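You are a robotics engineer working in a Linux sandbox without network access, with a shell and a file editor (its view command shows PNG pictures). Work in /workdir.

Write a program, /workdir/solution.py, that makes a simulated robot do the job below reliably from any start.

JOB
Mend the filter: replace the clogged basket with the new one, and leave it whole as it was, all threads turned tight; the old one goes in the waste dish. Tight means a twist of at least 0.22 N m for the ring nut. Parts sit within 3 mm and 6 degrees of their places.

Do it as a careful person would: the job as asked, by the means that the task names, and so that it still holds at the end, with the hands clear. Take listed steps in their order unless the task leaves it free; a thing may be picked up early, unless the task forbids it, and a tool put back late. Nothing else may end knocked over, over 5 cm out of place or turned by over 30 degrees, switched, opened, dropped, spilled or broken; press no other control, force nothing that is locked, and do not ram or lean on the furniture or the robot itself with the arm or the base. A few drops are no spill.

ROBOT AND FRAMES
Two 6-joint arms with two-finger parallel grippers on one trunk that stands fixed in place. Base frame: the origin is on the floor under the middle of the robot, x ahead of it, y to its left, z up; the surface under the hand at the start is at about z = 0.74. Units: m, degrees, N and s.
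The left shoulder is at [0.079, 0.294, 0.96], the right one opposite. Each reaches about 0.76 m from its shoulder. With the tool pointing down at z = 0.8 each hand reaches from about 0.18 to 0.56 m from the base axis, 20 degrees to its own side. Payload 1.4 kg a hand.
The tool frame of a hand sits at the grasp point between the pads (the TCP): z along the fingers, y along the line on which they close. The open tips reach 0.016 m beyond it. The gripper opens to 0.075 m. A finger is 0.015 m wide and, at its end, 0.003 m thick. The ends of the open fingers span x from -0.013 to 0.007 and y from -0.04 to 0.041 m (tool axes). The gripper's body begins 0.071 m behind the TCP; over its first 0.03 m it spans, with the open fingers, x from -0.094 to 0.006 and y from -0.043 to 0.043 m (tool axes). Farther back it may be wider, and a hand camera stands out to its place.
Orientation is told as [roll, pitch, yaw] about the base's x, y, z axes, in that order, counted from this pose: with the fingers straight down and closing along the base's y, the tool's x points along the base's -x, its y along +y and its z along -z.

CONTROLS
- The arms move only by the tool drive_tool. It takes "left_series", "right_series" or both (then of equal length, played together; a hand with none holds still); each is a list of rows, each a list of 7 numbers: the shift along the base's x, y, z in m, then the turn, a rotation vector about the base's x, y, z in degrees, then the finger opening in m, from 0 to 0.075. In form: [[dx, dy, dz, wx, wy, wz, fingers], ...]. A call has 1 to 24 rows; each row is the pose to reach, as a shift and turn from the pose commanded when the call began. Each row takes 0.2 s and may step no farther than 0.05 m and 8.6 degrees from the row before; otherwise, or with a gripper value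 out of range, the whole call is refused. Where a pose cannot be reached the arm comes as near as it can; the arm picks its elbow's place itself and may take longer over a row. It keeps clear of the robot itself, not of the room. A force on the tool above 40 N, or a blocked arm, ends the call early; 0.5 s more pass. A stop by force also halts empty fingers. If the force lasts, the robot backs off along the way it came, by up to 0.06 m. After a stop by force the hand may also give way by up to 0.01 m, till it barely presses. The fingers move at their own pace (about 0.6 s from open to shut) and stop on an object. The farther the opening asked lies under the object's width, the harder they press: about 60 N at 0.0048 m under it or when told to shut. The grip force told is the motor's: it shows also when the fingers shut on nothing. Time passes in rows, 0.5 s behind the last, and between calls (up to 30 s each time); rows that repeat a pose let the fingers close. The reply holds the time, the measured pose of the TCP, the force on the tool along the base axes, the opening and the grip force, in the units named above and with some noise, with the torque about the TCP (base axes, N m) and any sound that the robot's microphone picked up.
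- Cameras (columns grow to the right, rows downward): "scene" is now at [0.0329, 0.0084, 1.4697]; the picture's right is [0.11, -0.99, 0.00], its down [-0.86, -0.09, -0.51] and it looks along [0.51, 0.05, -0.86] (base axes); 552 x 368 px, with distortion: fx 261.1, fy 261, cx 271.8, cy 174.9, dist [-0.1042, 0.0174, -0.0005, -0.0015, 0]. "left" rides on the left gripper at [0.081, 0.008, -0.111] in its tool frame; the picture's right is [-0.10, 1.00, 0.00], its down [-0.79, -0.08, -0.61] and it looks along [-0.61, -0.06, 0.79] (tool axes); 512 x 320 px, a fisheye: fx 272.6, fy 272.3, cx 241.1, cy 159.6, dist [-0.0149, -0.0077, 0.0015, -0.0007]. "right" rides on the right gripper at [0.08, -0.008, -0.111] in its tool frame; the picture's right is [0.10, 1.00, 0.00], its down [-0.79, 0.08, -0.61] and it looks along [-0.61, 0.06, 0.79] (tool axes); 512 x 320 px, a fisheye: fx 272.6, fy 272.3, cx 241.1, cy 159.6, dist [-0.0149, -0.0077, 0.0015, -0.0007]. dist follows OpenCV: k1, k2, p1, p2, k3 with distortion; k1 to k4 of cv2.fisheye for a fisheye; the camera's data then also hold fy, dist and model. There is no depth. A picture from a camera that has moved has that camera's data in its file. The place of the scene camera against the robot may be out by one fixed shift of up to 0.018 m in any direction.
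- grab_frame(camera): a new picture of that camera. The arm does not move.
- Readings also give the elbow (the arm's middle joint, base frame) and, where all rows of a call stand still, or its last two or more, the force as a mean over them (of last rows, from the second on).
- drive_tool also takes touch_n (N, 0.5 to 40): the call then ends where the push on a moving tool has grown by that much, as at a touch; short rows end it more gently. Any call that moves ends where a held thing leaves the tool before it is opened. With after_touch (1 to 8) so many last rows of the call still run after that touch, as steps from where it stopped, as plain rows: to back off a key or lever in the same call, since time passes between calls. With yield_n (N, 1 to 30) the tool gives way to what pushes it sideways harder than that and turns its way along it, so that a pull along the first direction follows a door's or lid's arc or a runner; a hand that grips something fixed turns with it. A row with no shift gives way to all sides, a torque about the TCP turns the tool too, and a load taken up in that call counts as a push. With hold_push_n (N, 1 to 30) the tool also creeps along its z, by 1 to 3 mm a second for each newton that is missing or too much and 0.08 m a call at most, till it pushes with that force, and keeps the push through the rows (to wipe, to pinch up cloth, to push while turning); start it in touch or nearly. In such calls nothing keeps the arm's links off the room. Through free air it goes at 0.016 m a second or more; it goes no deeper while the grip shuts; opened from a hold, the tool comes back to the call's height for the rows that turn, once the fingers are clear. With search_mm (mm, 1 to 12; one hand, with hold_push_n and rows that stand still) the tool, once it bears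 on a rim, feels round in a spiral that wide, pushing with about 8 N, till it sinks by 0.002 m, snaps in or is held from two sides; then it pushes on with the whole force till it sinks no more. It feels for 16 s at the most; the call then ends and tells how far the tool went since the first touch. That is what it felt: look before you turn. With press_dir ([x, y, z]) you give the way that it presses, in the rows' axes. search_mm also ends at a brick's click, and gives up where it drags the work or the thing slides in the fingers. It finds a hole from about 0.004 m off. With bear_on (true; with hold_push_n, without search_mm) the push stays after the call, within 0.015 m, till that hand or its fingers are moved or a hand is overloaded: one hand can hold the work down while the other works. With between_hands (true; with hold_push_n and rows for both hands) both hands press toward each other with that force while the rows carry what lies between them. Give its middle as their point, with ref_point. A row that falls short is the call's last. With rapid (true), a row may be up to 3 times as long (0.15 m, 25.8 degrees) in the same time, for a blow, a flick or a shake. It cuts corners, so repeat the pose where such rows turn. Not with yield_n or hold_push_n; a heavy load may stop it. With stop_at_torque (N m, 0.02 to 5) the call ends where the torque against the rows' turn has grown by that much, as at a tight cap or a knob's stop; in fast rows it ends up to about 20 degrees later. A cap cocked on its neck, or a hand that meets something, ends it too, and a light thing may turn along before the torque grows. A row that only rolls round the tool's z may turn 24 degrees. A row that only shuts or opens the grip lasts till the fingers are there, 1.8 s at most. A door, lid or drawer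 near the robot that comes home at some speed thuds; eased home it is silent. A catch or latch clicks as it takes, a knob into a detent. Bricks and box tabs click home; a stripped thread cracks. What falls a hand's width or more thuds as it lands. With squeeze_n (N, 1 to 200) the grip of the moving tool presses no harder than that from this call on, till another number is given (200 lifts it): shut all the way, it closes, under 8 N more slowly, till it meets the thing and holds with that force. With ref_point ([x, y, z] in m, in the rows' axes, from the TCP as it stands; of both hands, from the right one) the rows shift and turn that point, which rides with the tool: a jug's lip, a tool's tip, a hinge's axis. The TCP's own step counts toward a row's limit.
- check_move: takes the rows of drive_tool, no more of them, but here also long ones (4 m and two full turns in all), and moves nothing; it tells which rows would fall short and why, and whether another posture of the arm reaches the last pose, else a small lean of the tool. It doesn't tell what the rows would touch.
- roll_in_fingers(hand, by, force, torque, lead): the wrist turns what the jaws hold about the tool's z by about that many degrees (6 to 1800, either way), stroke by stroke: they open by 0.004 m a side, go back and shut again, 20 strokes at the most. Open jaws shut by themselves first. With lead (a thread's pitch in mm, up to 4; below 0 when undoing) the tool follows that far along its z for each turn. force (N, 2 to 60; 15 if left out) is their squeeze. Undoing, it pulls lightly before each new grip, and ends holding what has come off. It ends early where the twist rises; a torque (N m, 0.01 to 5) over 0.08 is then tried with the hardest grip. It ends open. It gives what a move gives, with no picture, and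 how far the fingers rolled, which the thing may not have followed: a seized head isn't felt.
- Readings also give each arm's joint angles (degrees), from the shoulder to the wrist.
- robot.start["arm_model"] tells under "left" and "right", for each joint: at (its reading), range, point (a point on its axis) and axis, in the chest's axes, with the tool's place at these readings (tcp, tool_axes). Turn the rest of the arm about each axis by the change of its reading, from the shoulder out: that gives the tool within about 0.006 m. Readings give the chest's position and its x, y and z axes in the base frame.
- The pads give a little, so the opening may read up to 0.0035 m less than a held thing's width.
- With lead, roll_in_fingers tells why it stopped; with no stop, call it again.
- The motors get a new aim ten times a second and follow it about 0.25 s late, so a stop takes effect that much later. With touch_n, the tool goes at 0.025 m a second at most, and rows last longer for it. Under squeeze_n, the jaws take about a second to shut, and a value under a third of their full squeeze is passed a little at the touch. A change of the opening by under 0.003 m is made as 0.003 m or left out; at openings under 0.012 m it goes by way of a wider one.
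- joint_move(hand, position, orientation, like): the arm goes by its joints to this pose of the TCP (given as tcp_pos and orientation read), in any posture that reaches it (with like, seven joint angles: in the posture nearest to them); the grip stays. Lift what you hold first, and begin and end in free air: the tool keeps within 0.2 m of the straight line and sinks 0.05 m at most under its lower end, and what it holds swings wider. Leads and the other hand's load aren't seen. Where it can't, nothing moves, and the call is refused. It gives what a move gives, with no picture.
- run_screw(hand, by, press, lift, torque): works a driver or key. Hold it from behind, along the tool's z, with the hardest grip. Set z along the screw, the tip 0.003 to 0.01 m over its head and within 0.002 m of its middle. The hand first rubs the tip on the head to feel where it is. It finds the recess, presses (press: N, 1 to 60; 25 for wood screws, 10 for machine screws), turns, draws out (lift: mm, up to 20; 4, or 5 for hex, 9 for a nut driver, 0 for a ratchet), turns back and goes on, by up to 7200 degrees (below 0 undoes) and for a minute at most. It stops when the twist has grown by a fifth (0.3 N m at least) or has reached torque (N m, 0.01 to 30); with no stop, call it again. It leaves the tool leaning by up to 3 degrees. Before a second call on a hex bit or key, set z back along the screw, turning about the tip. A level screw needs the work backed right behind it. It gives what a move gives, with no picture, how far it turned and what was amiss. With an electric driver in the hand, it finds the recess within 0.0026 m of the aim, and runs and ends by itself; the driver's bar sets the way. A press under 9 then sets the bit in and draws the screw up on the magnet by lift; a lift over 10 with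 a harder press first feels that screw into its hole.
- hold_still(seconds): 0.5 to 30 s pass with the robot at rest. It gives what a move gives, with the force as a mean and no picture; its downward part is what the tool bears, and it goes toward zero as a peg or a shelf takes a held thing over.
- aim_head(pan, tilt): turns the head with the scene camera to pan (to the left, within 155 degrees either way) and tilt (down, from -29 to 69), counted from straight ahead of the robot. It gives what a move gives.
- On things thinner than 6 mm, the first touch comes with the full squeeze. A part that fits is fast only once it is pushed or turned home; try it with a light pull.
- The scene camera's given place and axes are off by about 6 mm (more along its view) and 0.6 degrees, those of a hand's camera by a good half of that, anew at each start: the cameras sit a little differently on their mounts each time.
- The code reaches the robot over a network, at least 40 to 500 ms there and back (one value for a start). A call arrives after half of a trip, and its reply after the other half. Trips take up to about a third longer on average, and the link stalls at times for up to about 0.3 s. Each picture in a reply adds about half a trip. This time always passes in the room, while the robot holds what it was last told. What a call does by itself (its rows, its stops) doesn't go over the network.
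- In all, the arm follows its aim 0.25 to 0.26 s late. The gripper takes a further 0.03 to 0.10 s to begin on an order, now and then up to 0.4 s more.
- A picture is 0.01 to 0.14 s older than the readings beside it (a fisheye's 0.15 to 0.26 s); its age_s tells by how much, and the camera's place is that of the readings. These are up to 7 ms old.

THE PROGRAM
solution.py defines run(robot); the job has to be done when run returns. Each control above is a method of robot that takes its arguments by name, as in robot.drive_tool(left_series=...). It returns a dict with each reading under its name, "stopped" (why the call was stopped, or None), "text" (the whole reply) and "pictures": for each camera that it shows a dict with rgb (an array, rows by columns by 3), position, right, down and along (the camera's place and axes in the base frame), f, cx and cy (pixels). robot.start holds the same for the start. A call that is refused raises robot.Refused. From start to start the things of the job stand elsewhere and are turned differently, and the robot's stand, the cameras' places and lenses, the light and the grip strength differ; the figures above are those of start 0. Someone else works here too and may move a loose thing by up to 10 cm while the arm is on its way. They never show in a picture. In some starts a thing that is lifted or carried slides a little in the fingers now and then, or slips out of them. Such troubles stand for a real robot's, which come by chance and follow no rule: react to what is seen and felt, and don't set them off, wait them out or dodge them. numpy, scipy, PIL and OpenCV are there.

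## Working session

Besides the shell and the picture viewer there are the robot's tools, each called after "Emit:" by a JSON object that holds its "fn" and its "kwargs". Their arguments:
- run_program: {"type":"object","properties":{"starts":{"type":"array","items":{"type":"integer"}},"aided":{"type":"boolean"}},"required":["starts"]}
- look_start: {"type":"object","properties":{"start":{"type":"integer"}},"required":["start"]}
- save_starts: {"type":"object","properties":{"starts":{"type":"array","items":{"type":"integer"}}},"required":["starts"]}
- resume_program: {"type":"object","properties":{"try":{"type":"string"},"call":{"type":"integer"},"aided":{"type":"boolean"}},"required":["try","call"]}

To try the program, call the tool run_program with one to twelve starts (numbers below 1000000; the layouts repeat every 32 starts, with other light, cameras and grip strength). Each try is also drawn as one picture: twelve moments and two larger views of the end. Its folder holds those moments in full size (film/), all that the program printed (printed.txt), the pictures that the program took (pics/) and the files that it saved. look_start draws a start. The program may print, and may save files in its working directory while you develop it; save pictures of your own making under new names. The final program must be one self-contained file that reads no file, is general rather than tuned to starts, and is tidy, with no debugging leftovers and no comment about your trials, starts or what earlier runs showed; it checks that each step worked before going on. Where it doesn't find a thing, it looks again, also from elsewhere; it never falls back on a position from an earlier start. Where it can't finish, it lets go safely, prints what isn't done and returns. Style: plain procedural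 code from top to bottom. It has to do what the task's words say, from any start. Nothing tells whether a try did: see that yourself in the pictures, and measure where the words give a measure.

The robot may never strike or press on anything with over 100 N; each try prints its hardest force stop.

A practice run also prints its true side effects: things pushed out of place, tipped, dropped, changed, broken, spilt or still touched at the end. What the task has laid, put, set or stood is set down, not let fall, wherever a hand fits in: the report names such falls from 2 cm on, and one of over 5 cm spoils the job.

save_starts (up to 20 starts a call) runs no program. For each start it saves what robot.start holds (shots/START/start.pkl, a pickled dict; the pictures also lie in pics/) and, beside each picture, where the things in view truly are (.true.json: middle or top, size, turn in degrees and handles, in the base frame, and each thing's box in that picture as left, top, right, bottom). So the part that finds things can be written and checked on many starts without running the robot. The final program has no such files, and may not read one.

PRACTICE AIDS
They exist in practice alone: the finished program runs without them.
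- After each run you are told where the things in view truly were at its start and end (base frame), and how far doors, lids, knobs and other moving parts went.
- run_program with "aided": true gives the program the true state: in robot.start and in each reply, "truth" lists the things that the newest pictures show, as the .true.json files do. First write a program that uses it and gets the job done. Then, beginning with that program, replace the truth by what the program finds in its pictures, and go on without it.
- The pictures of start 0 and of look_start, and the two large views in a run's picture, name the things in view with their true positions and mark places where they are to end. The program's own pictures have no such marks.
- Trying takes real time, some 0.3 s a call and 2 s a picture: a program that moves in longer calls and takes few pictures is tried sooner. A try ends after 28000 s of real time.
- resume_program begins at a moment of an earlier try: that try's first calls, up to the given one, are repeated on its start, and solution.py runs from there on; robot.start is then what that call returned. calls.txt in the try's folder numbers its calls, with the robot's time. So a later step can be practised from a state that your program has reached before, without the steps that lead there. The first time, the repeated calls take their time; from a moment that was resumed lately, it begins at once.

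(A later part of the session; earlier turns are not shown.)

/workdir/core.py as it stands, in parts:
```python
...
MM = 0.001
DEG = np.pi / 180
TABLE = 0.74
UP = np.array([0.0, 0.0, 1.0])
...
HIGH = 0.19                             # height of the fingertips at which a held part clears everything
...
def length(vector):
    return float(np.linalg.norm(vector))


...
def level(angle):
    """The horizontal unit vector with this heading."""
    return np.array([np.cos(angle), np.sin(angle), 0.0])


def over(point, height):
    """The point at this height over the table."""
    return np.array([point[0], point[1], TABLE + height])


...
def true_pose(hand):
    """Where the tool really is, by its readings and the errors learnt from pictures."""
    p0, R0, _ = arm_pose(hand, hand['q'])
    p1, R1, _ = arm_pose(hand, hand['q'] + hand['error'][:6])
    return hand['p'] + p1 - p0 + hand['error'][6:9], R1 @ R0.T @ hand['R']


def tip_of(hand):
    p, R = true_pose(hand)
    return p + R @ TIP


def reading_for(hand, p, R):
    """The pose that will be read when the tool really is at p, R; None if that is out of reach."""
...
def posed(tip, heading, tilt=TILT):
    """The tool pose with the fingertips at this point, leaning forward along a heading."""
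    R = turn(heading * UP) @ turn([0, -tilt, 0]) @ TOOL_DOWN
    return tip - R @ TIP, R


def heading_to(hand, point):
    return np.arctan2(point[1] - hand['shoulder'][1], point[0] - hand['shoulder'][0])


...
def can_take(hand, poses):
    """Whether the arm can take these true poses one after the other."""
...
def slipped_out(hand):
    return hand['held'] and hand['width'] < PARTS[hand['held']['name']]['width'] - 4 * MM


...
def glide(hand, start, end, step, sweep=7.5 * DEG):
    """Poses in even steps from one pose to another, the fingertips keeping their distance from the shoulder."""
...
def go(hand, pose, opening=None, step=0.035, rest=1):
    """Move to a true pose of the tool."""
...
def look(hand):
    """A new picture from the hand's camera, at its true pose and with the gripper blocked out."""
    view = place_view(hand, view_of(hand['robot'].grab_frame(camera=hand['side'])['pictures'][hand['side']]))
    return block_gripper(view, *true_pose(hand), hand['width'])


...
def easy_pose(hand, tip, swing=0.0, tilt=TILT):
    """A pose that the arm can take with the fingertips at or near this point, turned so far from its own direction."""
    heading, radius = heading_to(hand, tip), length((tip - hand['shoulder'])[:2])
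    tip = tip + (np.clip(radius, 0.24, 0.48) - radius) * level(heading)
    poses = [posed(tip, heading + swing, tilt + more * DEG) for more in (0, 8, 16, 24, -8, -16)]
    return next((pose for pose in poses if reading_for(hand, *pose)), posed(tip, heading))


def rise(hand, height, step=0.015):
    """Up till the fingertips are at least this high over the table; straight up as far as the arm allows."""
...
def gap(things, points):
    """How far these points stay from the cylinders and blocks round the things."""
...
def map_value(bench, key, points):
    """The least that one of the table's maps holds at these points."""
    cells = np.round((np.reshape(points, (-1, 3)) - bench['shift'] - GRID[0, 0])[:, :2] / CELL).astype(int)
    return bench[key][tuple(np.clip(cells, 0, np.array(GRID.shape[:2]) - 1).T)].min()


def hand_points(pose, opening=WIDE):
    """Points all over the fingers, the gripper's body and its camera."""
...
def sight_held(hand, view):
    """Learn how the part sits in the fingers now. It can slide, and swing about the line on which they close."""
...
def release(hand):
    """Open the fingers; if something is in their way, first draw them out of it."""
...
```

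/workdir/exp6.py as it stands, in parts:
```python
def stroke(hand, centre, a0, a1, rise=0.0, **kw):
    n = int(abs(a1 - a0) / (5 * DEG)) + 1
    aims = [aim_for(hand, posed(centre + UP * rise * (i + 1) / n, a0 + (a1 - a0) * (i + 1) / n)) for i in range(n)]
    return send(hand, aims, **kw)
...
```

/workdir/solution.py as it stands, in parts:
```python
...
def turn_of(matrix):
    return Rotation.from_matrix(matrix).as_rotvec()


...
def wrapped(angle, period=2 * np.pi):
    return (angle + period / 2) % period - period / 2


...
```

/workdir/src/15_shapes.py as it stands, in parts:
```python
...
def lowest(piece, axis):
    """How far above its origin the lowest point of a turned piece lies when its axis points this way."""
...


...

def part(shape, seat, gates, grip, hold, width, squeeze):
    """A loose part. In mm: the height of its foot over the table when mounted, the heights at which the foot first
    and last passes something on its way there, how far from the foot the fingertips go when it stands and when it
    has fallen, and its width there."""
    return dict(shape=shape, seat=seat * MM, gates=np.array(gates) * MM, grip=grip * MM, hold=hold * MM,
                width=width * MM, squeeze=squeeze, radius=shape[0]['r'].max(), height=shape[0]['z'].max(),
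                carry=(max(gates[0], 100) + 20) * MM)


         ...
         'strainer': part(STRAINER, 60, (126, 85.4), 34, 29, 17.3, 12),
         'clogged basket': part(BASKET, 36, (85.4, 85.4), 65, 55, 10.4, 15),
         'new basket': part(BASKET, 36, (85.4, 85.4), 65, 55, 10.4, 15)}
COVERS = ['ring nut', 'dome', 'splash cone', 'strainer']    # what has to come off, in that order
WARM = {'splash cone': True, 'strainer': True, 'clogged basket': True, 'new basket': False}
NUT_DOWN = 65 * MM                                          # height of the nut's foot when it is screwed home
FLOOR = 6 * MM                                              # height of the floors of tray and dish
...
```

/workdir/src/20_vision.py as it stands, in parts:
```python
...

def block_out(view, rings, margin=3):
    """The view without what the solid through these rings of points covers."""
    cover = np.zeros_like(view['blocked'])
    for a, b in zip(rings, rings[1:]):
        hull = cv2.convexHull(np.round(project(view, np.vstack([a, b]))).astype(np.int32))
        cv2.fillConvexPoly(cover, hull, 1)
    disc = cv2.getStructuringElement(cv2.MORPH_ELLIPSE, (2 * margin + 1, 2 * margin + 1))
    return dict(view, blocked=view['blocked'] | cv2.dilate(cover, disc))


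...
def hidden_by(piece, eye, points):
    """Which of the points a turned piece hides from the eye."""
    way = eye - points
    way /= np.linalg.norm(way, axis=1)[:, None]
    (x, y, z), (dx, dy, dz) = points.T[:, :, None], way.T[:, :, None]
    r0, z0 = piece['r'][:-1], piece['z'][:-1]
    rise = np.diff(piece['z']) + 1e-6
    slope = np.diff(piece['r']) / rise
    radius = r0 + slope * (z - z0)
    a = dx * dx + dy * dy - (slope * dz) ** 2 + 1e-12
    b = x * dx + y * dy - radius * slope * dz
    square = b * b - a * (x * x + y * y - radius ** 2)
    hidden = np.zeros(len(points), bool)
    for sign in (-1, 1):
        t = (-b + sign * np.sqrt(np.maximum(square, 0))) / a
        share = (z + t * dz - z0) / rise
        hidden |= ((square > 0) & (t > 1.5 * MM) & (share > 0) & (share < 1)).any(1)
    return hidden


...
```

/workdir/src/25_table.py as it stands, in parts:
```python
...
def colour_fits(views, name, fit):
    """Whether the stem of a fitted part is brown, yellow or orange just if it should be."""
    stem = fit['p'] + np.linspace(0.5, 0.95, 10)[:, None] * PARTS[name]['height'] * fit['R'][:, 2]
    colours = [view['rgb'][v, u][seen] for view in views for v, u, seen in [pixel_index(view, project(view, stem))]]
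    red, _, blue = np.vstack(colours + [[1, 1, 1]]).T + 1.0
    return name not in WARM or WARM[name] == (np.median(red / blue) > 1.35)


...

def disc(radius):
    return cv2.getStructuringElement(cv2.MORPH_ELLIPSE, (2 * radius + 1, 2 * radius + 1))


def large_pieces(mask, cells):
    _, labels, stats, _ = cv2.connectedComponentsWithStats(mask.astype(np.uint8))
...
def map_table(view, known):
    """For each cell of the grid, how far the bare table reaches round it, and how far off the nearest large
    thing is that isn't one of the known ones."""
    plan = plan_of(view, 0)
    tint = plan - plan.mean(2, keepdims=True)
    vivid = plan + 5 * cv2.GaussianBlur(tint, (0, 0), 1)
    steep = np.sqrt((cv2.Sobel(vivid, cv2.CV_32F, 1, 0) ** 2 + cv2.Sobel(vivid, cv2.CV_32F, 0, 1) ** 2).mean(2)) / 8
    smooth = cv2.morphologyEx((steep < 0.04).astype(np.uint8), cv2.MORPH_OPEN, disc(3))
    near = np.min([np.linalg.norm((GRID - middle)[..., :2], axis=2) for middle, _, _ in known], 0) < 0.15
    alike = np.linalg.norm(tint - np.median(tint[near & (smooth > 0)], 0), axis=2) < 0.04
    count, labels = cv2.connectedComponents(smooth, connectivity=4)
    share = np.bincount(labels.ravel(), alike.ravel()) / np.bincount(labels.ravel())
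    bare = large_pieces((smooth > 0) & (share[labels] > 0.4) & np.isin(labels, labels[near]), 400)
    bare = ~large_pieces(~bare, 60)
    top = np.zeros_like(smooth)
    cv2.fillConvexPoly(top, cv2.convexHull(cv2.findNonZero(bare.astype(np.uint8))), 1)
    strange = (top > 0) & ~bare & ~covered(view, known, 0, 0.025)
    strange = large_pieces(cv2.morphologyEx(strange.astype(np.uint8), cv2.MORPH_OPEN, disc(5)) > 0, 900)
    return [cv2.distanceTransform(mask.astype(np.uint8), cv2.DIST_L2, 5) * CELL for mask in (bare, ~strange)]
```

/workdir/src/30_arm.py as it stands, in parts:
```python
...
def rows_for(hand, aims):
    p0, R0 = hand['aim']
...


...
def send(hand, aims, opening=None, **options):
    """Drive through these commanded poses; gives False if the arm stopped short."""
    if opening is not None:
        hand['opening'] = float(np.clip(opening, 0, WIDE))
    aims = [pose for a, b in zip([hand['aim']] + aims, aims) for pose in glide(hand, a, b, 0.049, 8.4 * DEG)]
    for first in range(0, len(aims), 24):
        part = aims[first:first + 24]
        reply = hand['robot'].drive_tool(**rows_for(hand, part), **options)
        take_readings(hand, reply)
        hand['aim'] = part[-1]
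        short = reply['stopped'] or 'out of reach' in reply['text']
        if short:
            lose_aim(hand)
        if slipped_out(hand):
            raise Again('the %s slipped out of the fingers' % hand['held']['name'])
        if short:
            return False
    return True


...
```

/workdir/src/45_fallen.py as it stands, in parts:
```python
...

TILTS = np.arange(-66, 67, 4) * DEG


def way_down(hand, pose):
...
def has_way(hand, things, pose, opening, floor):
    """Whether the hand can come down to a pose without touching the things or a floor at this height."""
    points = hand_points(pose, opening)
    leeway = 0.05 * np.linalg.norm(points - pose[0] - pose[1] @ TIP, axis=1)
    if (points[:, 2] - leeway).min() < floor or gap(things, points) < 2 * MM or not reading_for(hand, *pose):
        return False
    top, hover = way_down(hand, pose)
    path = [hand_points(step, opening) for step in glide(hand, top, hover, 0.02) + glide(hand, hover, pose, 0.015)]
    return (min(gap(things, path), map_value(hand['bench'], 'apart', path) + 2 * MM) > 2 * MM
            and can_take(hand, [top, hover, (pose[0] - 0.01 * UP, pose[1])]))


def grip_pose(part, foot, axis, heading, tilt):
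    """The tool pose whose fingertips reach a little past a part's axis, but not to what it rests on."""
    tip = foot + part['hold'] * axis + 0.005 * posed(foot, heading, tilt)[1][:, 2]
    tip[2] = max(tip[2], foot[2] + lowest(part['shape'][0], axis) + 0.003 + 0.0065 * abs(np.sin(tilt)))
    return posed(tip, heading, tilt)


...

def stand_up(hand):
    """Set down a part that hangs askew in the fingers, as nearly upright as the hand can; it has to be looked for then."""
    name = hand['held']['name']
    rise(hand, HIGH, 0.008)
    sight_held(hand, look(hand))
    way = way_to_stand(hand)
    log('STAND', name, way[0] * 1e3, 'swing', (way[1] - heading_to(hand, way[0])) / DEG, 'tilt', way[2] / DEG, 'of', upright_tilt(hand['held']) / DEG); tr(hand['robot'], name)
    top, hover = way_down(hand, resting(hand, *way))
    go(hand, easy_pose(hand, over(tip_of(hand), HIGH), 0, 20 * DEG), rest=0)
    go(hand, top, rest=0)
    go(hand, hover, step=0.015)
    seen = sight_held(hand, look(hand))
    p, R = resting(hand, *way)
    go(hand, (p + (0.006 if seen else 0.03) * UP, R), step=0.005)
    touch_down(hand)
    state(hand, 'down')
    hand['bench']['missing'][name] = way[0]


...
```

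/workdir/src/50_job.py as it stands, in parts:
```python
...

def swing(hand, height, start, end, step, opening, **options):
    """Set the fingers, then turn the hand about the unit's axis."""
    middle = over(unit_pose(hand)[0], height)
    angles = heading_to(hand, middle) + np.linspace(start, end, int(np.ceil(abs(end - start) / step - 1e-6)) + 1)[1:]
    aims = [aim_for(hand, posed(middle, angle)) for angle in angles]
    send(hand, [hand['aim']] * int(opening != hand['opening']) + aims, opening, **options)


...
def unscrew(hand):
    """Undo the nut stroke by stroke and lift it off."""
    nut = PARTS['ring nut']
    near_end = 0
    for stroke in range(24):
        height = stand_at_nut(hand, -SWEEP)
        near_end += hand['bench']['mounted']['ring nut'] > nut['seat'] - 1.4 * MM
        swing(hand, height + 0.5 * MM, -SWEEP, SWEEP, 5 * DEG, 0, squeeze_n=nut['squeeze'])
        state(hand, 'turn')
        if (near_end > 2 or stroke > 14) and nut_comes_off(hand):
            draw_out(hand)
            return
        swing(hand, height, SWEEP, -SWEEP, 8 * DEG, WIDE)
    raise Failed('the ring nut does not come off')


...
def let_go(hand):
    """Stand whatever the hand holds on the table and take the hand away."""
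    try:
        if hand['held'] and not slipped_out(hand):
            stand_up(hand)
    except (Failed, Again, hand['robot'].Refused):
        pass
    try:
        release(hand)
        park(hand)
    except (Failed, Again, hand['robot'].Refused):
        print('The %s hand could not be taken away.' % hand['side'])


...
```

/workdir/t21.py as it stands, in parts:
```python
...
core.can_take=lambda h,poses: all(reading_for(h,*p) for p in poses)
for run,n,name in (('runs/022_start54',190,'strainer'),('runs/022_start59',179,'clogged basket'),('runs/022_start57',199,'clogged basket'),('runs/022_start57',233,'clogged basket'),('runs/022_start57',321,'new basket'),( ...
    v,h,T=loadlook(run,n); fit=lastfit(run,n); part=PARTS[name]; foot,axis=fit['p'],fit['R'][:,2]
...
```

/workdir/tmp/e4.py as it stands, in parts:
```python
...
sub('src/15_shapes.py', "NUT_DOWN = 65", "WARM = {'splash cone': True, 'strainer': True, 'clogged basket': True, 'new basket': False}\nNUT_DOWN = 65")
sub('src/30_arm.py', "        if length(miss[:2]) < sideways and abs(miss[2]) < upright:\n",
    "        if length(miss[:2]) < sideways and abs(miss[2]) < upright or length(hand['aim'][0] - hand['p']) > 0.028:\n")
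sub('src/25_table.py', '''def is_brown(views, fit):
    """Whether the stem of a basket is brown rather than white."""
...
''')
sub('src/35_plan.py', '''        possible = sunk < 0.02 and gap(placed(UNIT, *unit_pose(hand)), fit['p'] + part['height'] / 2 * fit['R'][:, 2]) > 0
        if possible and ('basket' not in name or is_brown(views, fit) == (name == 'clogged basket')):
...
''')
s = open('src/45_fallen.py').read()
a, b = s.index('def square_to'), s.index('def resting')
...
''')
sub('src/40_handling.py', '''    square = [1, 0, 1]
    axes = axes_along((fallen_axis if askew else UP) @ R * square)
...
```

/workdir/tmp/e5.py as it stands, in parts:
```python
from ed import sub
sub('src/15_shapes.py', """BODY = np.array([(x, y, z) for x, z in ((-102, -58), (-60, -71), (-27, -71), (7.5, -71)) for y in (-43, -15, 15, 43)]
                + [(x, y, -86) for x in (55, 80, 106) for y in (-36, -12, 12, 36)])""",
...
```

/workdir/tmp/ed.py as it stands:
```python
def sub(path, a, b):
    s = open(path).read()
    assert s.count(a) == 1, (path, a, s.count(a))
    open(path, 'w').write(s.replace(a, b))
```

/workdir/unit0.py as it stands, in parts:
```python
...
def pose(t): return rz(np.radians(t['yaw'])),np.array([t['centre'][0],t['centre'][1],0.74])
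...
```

View /workdir/tmp/a.png

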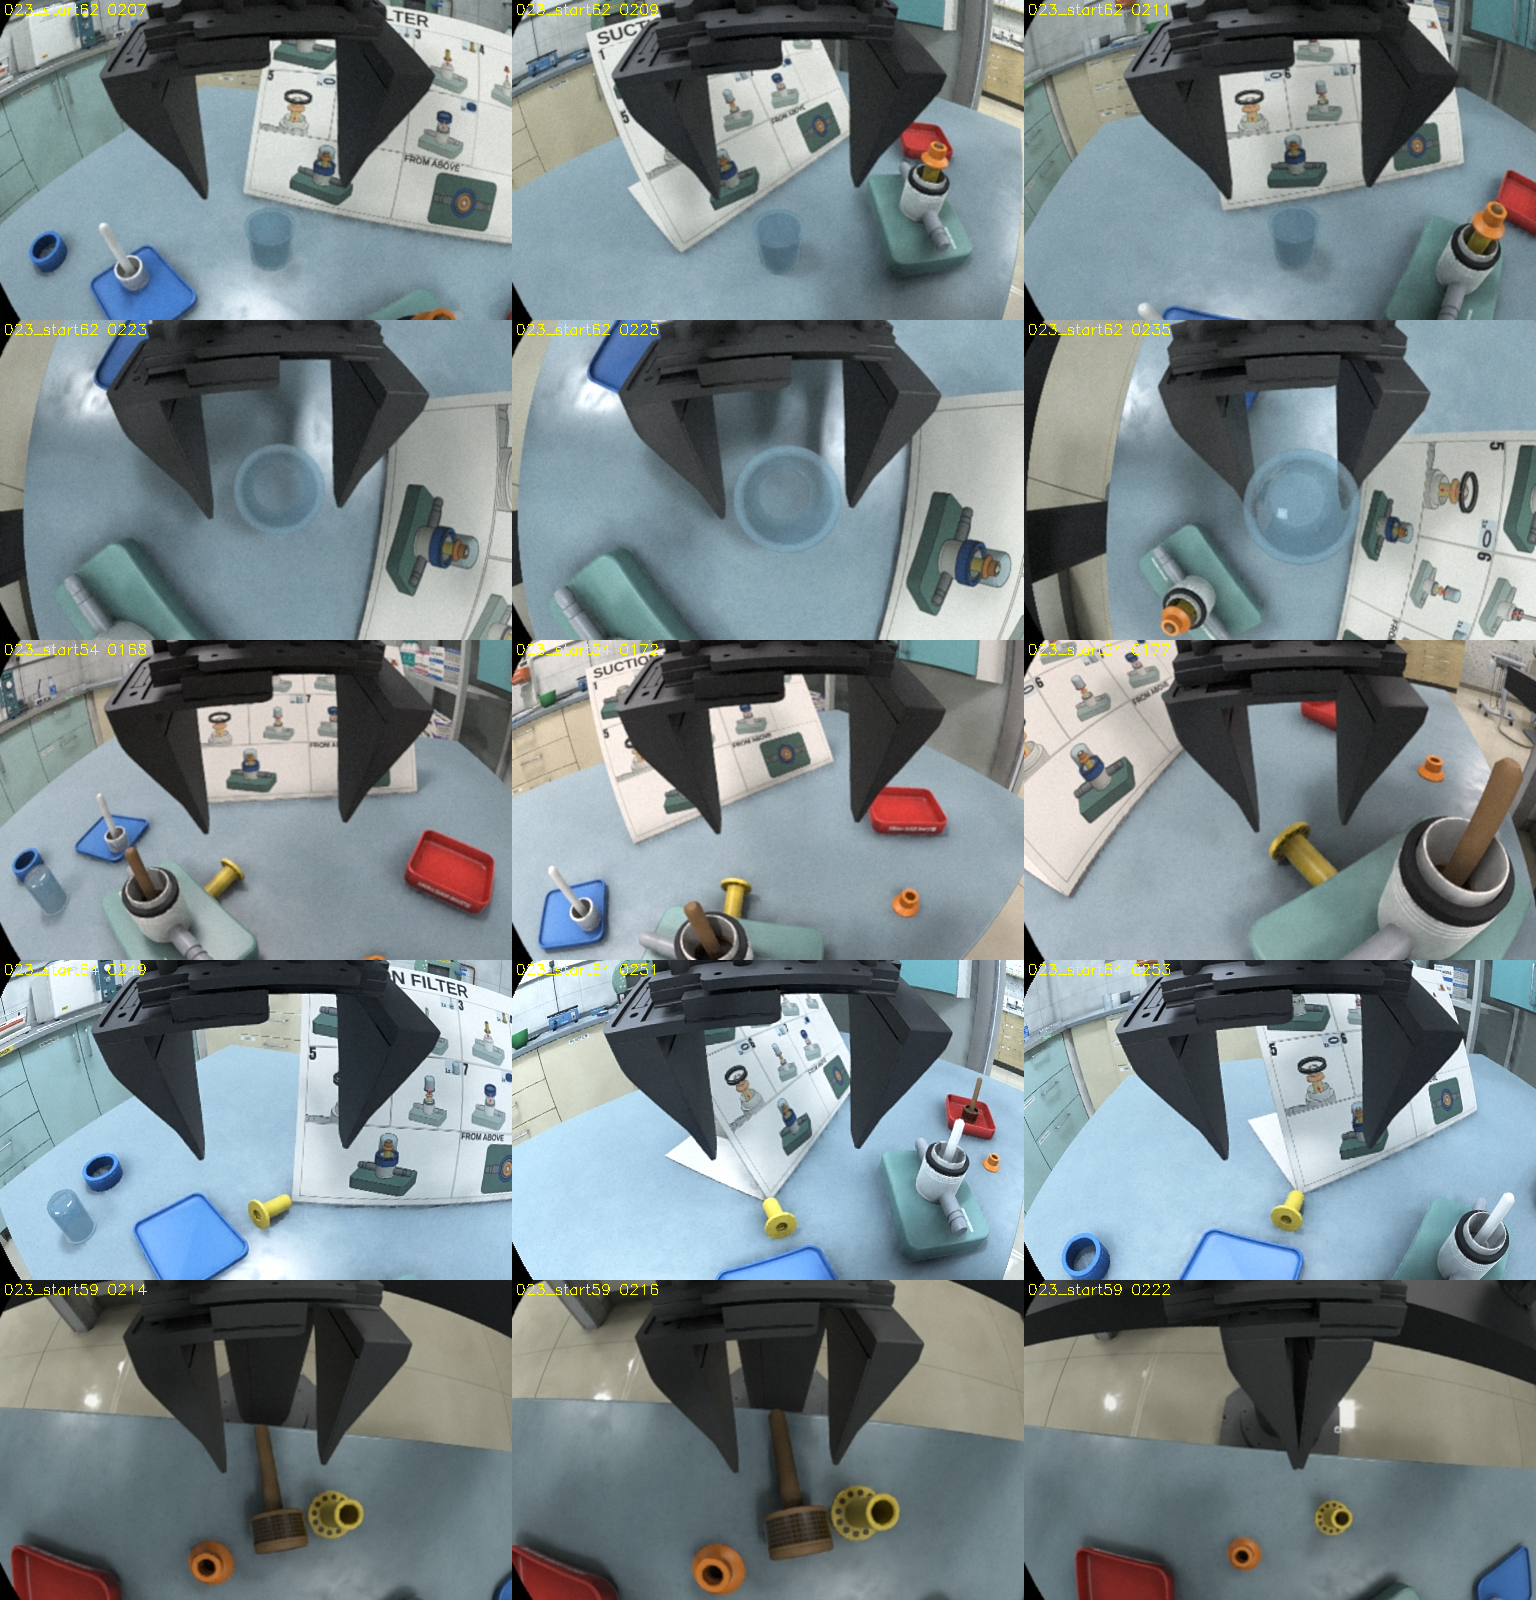

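```bash
cd /workdir && cat > tmp/e6.py <<'EOF'
from ed import sub
s=open('src/15_shapes.py').read().replace("(85.4, 85.4), 65, 55,","(85.4, 85.4), 65, 50,"); open('src/15_shapes.py','w').write(s)
sub('src/45_fallen.py', '''    tip = foot + part['hold'] * axis + 0.005 * posed(foot, heading, tilt)[1][:, 2]
    tip[2] = max(tip[2], foot[2] + lowest(part['shape'][0], axis) + 0.003 + 0.0065 * abs(np.sin(tilt)))
''', '''    tip = foot + part['hold'] * axis + 0.008 * posed(foot, heading, tilt)[1][:, 2]
    tip[2] = max(tip[2], foot[2] + lowest(part['shape'][0], axis) + 0.0022 + 0.0065 * abs(np.sin(tilt)))
''')
sub('src/45_fallen.py', '''    path = [hand_points(step, opening) for step in glide(hand, top, hover, 0.02) + glide(hand, hover, pose, 0.015)]
    return (min(gap(things, path), map_value(hand['bench'], 'apart', path) + 2 * MM) > 2 * MM
            and can_take(hand, [top, hover, (pose[0] - 0.01 * UP, pose[1])]))
''', '''    path = np.vstack([hand_points(step, opening) for step in glide(hand, top, hover, 0.02) + glide(hand, hover, pose, 0.015)])
    leaflet_foot = path - LEAFLET_LEAN * (path[:, 2:] - TABLE) * level(0)
    return (gap(things, path) > 2 * MM and map_value(hand['bench'], 'apart', leaflet_foot) > 0
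            and can_take(hand, [top, hover, (pose[0] - 0.01 * UP, pose[1])]))
''')
sub('src/45_fallen.py', "TILTS = np.arange(-66, 67, 4) * DEG\n", "TILTS = np.arange(-66, 67, 4) * DEG\nLEAFLET_LEAN = 0.25     # the leaflet leans back by at least this share of its height\n")
sub('src/45_fallen.py', '''    rise(hand, HIGH, 0.008)
    sight_held(hand, look(hand))
''', '''    draw_in(hand)
    sight_held(hand, look(hand))
''')
sub('src/45_fallen.py', '''    go(hand, easy_pose(hand, over(tip_of(hand), HIGH), 0, 20 * DEG), rest=0)
    go(hand, top, rest=0)
''', '''    go(hand, top, rest=0)
''')
sub('src/45_fallen.py', '''def stand_up(hand):''', '''def draw_in(hand):
    """Up, then in towards the shoulder, where the wrist can turn freely, and round to the arm's own direction."""
    rise(hand, HIGH, 0.008)
    tip, (p, R) = tip_of(hand), true_pose(hand)
    inwards = -max(length((tip - hand['shoulder'])[:2]) - 0.38, 0) * level(heading_to(hand, tip))
    if reading_for(hand, p + inwards, R):
        go(hand, (p + inwards, R), rest=0)
    go(hand, easy_pose(hand, over(tip_of(hand), HIGH), 0, 20 * DEG))


def stand_up(hand):''')
sub('src/50_job.py', '''    try:
        if hand['held'] and not slipped_out(hand):
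            stand_up(hand)
    except (Failed, Again, hand['robot'].Refused):
        pass
    try:
        release(hand)
''', '''    for put_down in (stand_up, touch_down):
        try:
            if hand['held'] and not slipped_out(hand):
                put_down(hand)
        except (Failed, Again, hand['robot'].Refused) as trouble:
            print('While letting go: %s.' % trouble)
    try:
        release(hand)
''')
EOF
PYTHONPATH=tmp python3 tmp/e6.py && ./mk exp16.py && sed -i "s|for run,n,name in (|for run,n,name in (('runs/023_start64',253,'strainer'),('runs/023_start54',187,'strainer'),('runs/023_start59',202,'clogged basket'),('runs/023_start62',211,'dome'),|" t21.py && python3 t21.py | cut -c6- ; for s in 63 65 66 67; do echo "=== $s"; ./lg 023_start$s | grep -vE "changes|poses" | cut -c1-120; done
```

```text
023_start64 strainer swing -20 tilt 34 open 50 skew -0.04 upright at 135 1.3s
023_start54 the left hand cannot get at the strainer 0.7772226333618164
023_start59 clogged basket swing -130 tilt -34 open 50 skew 0.08 upright at 67 0.0s
023_start62 dome swing 100 tilt -38 open 68 skew -0.02 upright at 141 0.7s
022_start54 strainer swing -40 tilt 14 open 50 skew -0.18 upright at -88 0.1s
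022_start59 clogged basket swing -120 tilt -34 open 30 skew -0.08 upright at 66 0.0s
022_start57 clogged basket swing 70 tilt 2 open 50 skew -0.08 upright at 103 0.5s
022_start57 clogged basket swing -100 tilt -30 open 50 skew 0.06 upright at 72 0.0s
022_start57 new basket swing 90 tilt 34 open 50 skew -0.14 upright at -37 0.1s
022_start57 new basket swing 80 tilt 18 open 50 skew -0.03 upright at 119 0.5s
022_start57 new basket swing 90 tilt -10 open 50 skew 0.04 upright at 93 0.0s
022_start60 splash cone swing -100 tilt -34 open 48 skew -0.03 upright at 75 0.0s
021_start52 ring nut swing 70 tilt -22 open 75 skew -0.01 upright at 158 0.1s
021_start52 ring nut swing -90 tilt -38 open 75 skew -0.05 upright at 52 0.0s
=== 63
[2] PLAN [('ring nut', 0), ('new basket', 0)]
[91] DROP ring nut [526 303 892 ]
[92] AGAIN the ring nut slipped out of the fingers
[100] FOUND ring nut [520 210 751] tilt 1.00 match 0.95
[259] DROP new basket [504 210 861]
[260] AGAIN the new basket slipped out of the fingers
[280] FOUND new basket [479 310 794] tilt 12.79 match 0.92
[281] TAKE new basket [480 300 750] [-0.01 0.22 0.97] swing 90.0 tilt 2.0 skew 0.01 open 50.2
[295] STAND new basket [346 390 740. ] swing 0.0 tilt 14.0 of 14.07
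[312] FOUND new basket [346 387 787] tilt 1.45 match 0.86
=== 65
[2] PLAN [('splash cone', 1), ('clogged basket', 0)]
[188] DROP clogged basket [379 66.55 856 ]
[189] AGAIN the clogged basket slipped out of the fingers
[200] FOUND clogged basket [436 73.72 775] tilt 63.11 match 0.94
[201] TAKE clogged basket [398 87.86 755] [ 0.83 -0.31 0.45] swing 10.0 tilt -6.0 skew 0.02 open 28.81
[216] STAND clogged basket [398 270 740. ] swing 0.0 tilt 58.0 of 56.98
[232] FOUND clogged basket [410 268 785] tilt 2.74 match 0.83
[403] DROP splash cone [462 61.46 887]
[404] AGAIN the splash cone slipped out of the fingers
[424] FOUND splash cone [382 -4.26 751] tilt 0.34 match 0.93
=== 66
[2] PLAN [('new basket', 0), ('strainer', 0)]
[166] DROP strainer [589 388 886]
[167] AGAIN the strainer slipped out of the fingers
[184] FOUND strainer [660 272 753] tilt 103 match 0.80
[185] TAKE strainer [674 256 758] [-0.62 0.74 -0.23] swing -50.0 tilt 42.0 skew -0.07 open 50.1
[200] STAND strainer [363 106 740. ] swing -80.0 tilt -42.0 of -57.83
[216] FOUND strainer [361 96.01 762] tilt 1.66 match 0.89
[296] DROP new basket [539 156 862]
[297] AGAIN the new basket slipped out of the fingers
[323] FOUND new basket [391 183 752] tilt 100 match 0.81
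[324] TAKE new basket [380 226 760] [ 0.24 -0.95 -0.17] swing -60.0 tilt -14.0 skew -0.03 open 50.2
[339] STAND new basket [355 570 740. ] swing -90.0 tilt -14.0 of 87.04
[356] FOUND new basket [355 573 753] tilt 101 match 0.80
[357] TAKE new basket [325 605 762] [ 0.67 -0.70 -0.20] swing -100 tilt -34.0 skew 0.07 open 50.2
[371] STAND new basket [397 515 740. ] swing 0.0 tilt 62.0 of 68.25
[388] FOUND new basket [399 513 786 ] tilt 1.83 match 0.78
[565] AGAIN the ring nut is not where it was
[572] FOUND ring nut [432 450 751] tilt 1.43 match 0.96
=== 67
[2] PLAN [('splash cone', 0), ('ring nut', 1)]
[142] DROP splash cone [556 264 886]
[143] AGAIN the splash cone slipped out of the fingers
[160] FOUND splash cone [642 136 750] tilt 3.46 match 0.91
[421] DROP ring nut [544 275 896]
[422] AGAIN the ring nut slipped out of the fingers
[445] FOUND ring nut [529 364 751] tilt 0.49 match 0.95
[486] CAUGHT
```

```bash
cd /workdir && cat > fin <<'EOF'
#!/usr/bin/env python3
import glob,re,ast,sys
src=''.join(open(f).read() for f in sorted(glob.glob('/workdir/src/*.py')))
out=[l for l in src.split('\n') if not re.match(r"\s*((log|tr|state|trace)\(|robot = Spy|look\((hand|left)\); tr\()",l)]
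s='\n'.join(out).rstrip()+'\n'
open('/workdir/final.py','w').write(s)
if len(sys.argv)>1: open('/workdir/solution.py','w').write(s)
t=ast.parse(s); import builtins
defs={n.name for n in t.body if isinstance(n,(ast.FunctionDef,ast.ClassDef))}|{x.id for n in t.body if isinstance(n,ast.Assign) for x in ast.walk(n) if isinstance(x,ast.Name) and isinstance(x.ctx,ast.Store)}
imps={(a.asname or a.name) for n in t.body if isinstance(n,(ast.Import,ast.ImportFrom)) for a in n.names}
used={x.id for x in ast.walk(t) if isinstance(x,ast.Name) and isinstance(x.ctx,ast.Load)}
print('unused globals',(defs|imps)-used)
for f in t.body:
    if isinstance(f,ast.FunctionDef):
        st={x.id for x in ast.walk(f) if isinstance(x,ast.Name) and isinstance(x.ctx,ast.Store)}|{x.arg for x in ast.walk(f) if isinstance(x,ast.arg)}|{x.name for x in ast.walk(f) if isinstance(x,(ast.ExceptHandler,ast.FunctionDef)) and x is not f and x.name}
        ld={x.id for x in ast.walk(f) if isinstance(x,ast.Name) and isinstance(x.ctx,ast.Load)}
        if st-ld-{'_'}: print(f.name,'unused',st-ld-{'_'})
        if ld-st-defs-imps-set(dir(builtins)): print(f.name,'UNDEFINED',ld-st-defs-imps-set(dir(builtins)))
        if st&defs: print(f.name,'shadows',st&defs)
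print(len(out),'lines; long:',[i+1 for i,l in enumerate(out) if len(l)>120])
EOF
chmod +x fin; ./fin
```

```text
unused globals {'run'}
part shadows {'grip'}
project shadows {'y', 'x'}
block_out shadows {'disc'}
block_gripper shadows {'y', 'x'}
hidden_by shadows {'y', 'rise', 'x'}
doubt shadows {'y', 'x'}
finger_edges shadows {'y'}
search_poses shadows {'part'}
around shadows {'y', 'x'}
map_table unused {'count'}
send shadows {'part'}
glide shadows {'swing'}
unit_pose shadows {'y', 'x'}
easy_pose shadows {'swing'}
view_from shadows {'swing'}
find_unit shadows {'swing'}
look_for shadows {'part', 'swing'}
find_dish shadows {'swing'}
reaches shadows {'part'}
way_to_grip shadows {'swing'}
sight_held shadows {'swing'}
grip shadows {'part'}
take_off shadows {'part'}
fetch shadows {'part'}
put_on shadows {'part'}
grip_pose shadows {'part'}
way_to_take shadows {'part', 'swing'}
take_fallen shadows {'part'}
resting shadows {'part'}
way_to_stand shadows {'swing'}
track_down shadows {'part'}
1703 lines; long: [100, 452, 646, 899, 1066, 1067, 1319, 1333, 1342, 1411]
```

```bash
cd /workdir && cat > tmp/e7.py <<'EOF'
from ed import sub
import re
def rep(path,a,b):
    s=open(path).read(); assert a in s,(path,a); open(path,'w').write(s.replace(a,b))
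rep('src/15_shapes.py',"def part(shape, seat, gates, grip, hold, width, squeeze):","def loose(shape, seat, gates, standing, fallen, width, squeeze):")
rep('src/15_shapes.py',"grip=grip * MM, hold=hold * MM","grip=standing * MM, hold=fallen * MM")
rep('src/15_shapes.py',": part(",": loose(")
rep('src/15_shapes.py',"WARM = {'splash cone': True, 'strainer': True, 'clogged basket': True, 'new basket': False}\n","")
rep('src/15_shapes.py',"COVERS = [","WARM_COLOURED = {'splash cone': True, 'strainer': True, 'clogged basket': True, 'new basket': False}\nCOVERS = [")
rep('src/25_table.py',"name not in WARM or WARM[name]","name not in WARM_COLOURED or WARM_COLOURED[name]")
s=open('src/50_job.py').read()
s=s.replace('def swing(hand','def stroke(hand').replace('swing(hand, height','stroke(hand, height').replace('for stroke in range(24)','for count in range(24)').replace('or stroke > 14','or count > 14')
open('src/50_job.py','w').write(s)
sub('src/20_vision.py','''    disc = cv2.getStructuringElement(cv2.MORPH_ELLIPSE, (2 * margin + 1, 2 * margin + 1))
    return dict(view, blocked=view['blocked'] | cv2.dilate(cover, disc))
''','''    return dict(view, blocked=view['blocked'] | cv2.dilate(cover, disc(3)))
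''')
sub('src/20_vision.py','def block_out(view, rings, margin=3):','''def disc(radius):
    return cv2.getStructuringElement(cv2.MORPH_ELLIPSE, (2 * radius + 1, 2 * radius + 1))


def block_out(view, rings):''')
sub('src/25_table.py','''def disc(radius):
    return cv2.getStructuringElement(cv2.MORPH_ELLIPSE, (2 * radius + 1, 2 * radius + 1))


''','')
rep('src/20_vision.py',"rise = np.diff(piece['z']) + 1e-6","climb = np.diff(piece['z']) + 1e-6"); rep('src/20_vision.py',"/ rise\n","/ climb\n")
sub('src/25_table.py',"    count, labels = cv2.connectedComponents(smooth, connectivity=4)","    _, labels = cv2.connectedComponents(smooth, connectivity=4)")
sub('src/30_arm.py',"        part = aims[first:first + 24]\n        reply = hand['robot'].drive_tool(**rows_for(hand, part), **options)","        batch = aims[first:first + 24]\n        reply = hand['robot'].drive_tool(**rows_for(hand, batch), **options)")
sub('src/30_arm.py',"hand['aim'] = part[-1]","hand['aim'] = batch[-1]")
EOF
PYTHONPATH=tmp python3 tmp/e7.py && ./fin | grep -v "{'y', 'x'}\|{'y'}" && awk 'length>120{print NR": "$0}' final.py
```

```text
unused globals {'run'}
project shadows {'x', 'y'}
block_gripper shadows {'x', 'y'}
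hidden_by shadows {'x', 'y'}
doubt shadows {'x', 'y'}
around shadows {'x', 'y'}
unit_pose shadows {'x', 'y'}
1702 lines; long: [100, 455, 645, 898, 1065, 1066, 1318, 1332, 1341, 1410]
100: BASKET = [lathe([(0, 0, -2), (17.1, 0, 0), (17.1, 23.3, 0), (14.5, 23.3, 0), (14.5, 3, -2), (5.3, 3, -2), (5.3, 85.2, 0),
455:                 results.append(dict(p=p - part['height'] / 2 * R[:, 2], R=R, match=hits / count, score=hits - count / 2))
645:     return {hand['side'] + '_series': [np.r_[p - p0, turn_of(R @ R0.T) / DEG, hand['opening']].tolist() for p, R in aims]}
898:     known = [(foot - bench['shift'], PARTS[name]['radius'], PARTS[name]['height']) for name, foot in bench['places'].items()]
1065:         shifts = [np.r_[way * size * MM, 0, 0, 0] for way, size in ((UP, slide), (ahead, 0.5 + slide / 4), (across, 0.6))]
1066:         turns = [np.r_[np.cross(way, foot - tip_of(hand)), way] * size * DEG for way, size in ((across, swing), (ahead, 0.7))]
1318:     path = np.vstack([hand_points(step, opening) for step in glide(hand, top, hover, 0.02) + glide(hand, hover, pose, 0.015)])
1332:     """The heading, tilt and opening for gripping a fallen part, such that it is as easy as may be to turn it upright."""
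1341:             ways += [(abs(wrapped(tilt + lean) - 15 * DEG) + 0.1 * abs(swing) + 2 * skew - 10 * opening, heading, tilt, opening)
1410:     """Set down a part that hangs askew in the fingers, as nearly upright as the hand can; it has to be looked for then."""
```

```bash
cd /workdir && cat > tmp/e8.py <<'EOF'
from ed import sub
sub('src/15_shapes.py',"""(14.5, 3, -2), (5.3, 3, -2), (5.3, 85.2, 0),
                 (4.7, 87.5, 0),""","""(14.5, 3, -2), (5.3, 3, -2),
                 (5.3, 85.2, 0), (4.7, 87.5, 0),""")
sub('src/25_table.py',"""                results.append(dict(p=p - part['height'] / 2 * R[:, 2], R=R, match=hits / count, score=hits - count / 2))
""","""                foot = p - part['height'] / 2 * R[:, 2]
                results.append(dict(p=foot, R=R, match=hits / count, score=hits - count / 2))
""")
sub('src/30_arm.py',"""    return {hand['side'] + '_series': [np.r_[p - p0, turn_of(R @ R0.T) / DEG, hand['opening']].tolist() for p, R in aims]}
""","""    rows = [np.r_[p - p0, turn_of(R @ R0.T) / DEG, hand['opening']].tolist() for p, R in aims]
    return {hand['side'] + '_series': rows}
""")
sub('src/35_plan.py',"""PARTS[name]['height']) for name, foot in bench['places'].items()]""","""PARTS[name]['height'])
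             for name, foot in bench['places'].items()]""")
sub('src/40_handling.py',"""0, 0, 0] for way, size in ((UP, slide)""","""0, 0, 0]
                  for way, size in ((UP, slide)""")
sub('src/40_handling.py',"""size * DEG for way, size in ((across, swing)""","""size * DEG
                 for way, size in ((across, swing)""")
sub('src/45_fallen.py',"""    path = np.vstack([hand_points(step, opening) for step in glide(hand, top, hover, 0.02) + glide(hand, hover, pose, 0.015)])
""","""    steps = glide(hand, top, hover, 0.02) + glide(hand, hover, pose, 0.015)
    path = np.vstack([hand_points(step, opening) for step in steps])
""")
sub('src/45_fallen.py',"for gripping a fallen part, such that it is as easy as may be to turn it upright.","for gripping a fallen part so that it is easy to turn it upright.")
sub('src/45_fallen.py',"""            ways += [(abs(wrapped(tilt + lean) - 15 * DEG) + 0.1 * abs(swing) + 2 * skew - 10 * opening, heading, tilt, opening)
""","""            cost = 0.1 * abs(swing) + 2 * skew
            ways += [(cost + abs(wrapped(tilt + lean) - 15 * DEG) - 10 * opening, heading, tilt, opening)
""")
sub('src/45_fallen.py',"as nearly upright as the hand can; it has to be looked for then.","as nearly upright as the hand can; it counts as missing.")
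EOF
PYTHONPATH=tmp python3 tmp/e8.py && ./fin 1 | grep -v shadows; cp -r src tmp/src_v2; cp solution.py tmp/final_v2.py
```

```text
unused globals {'run'}
1709 lines; long: []
```

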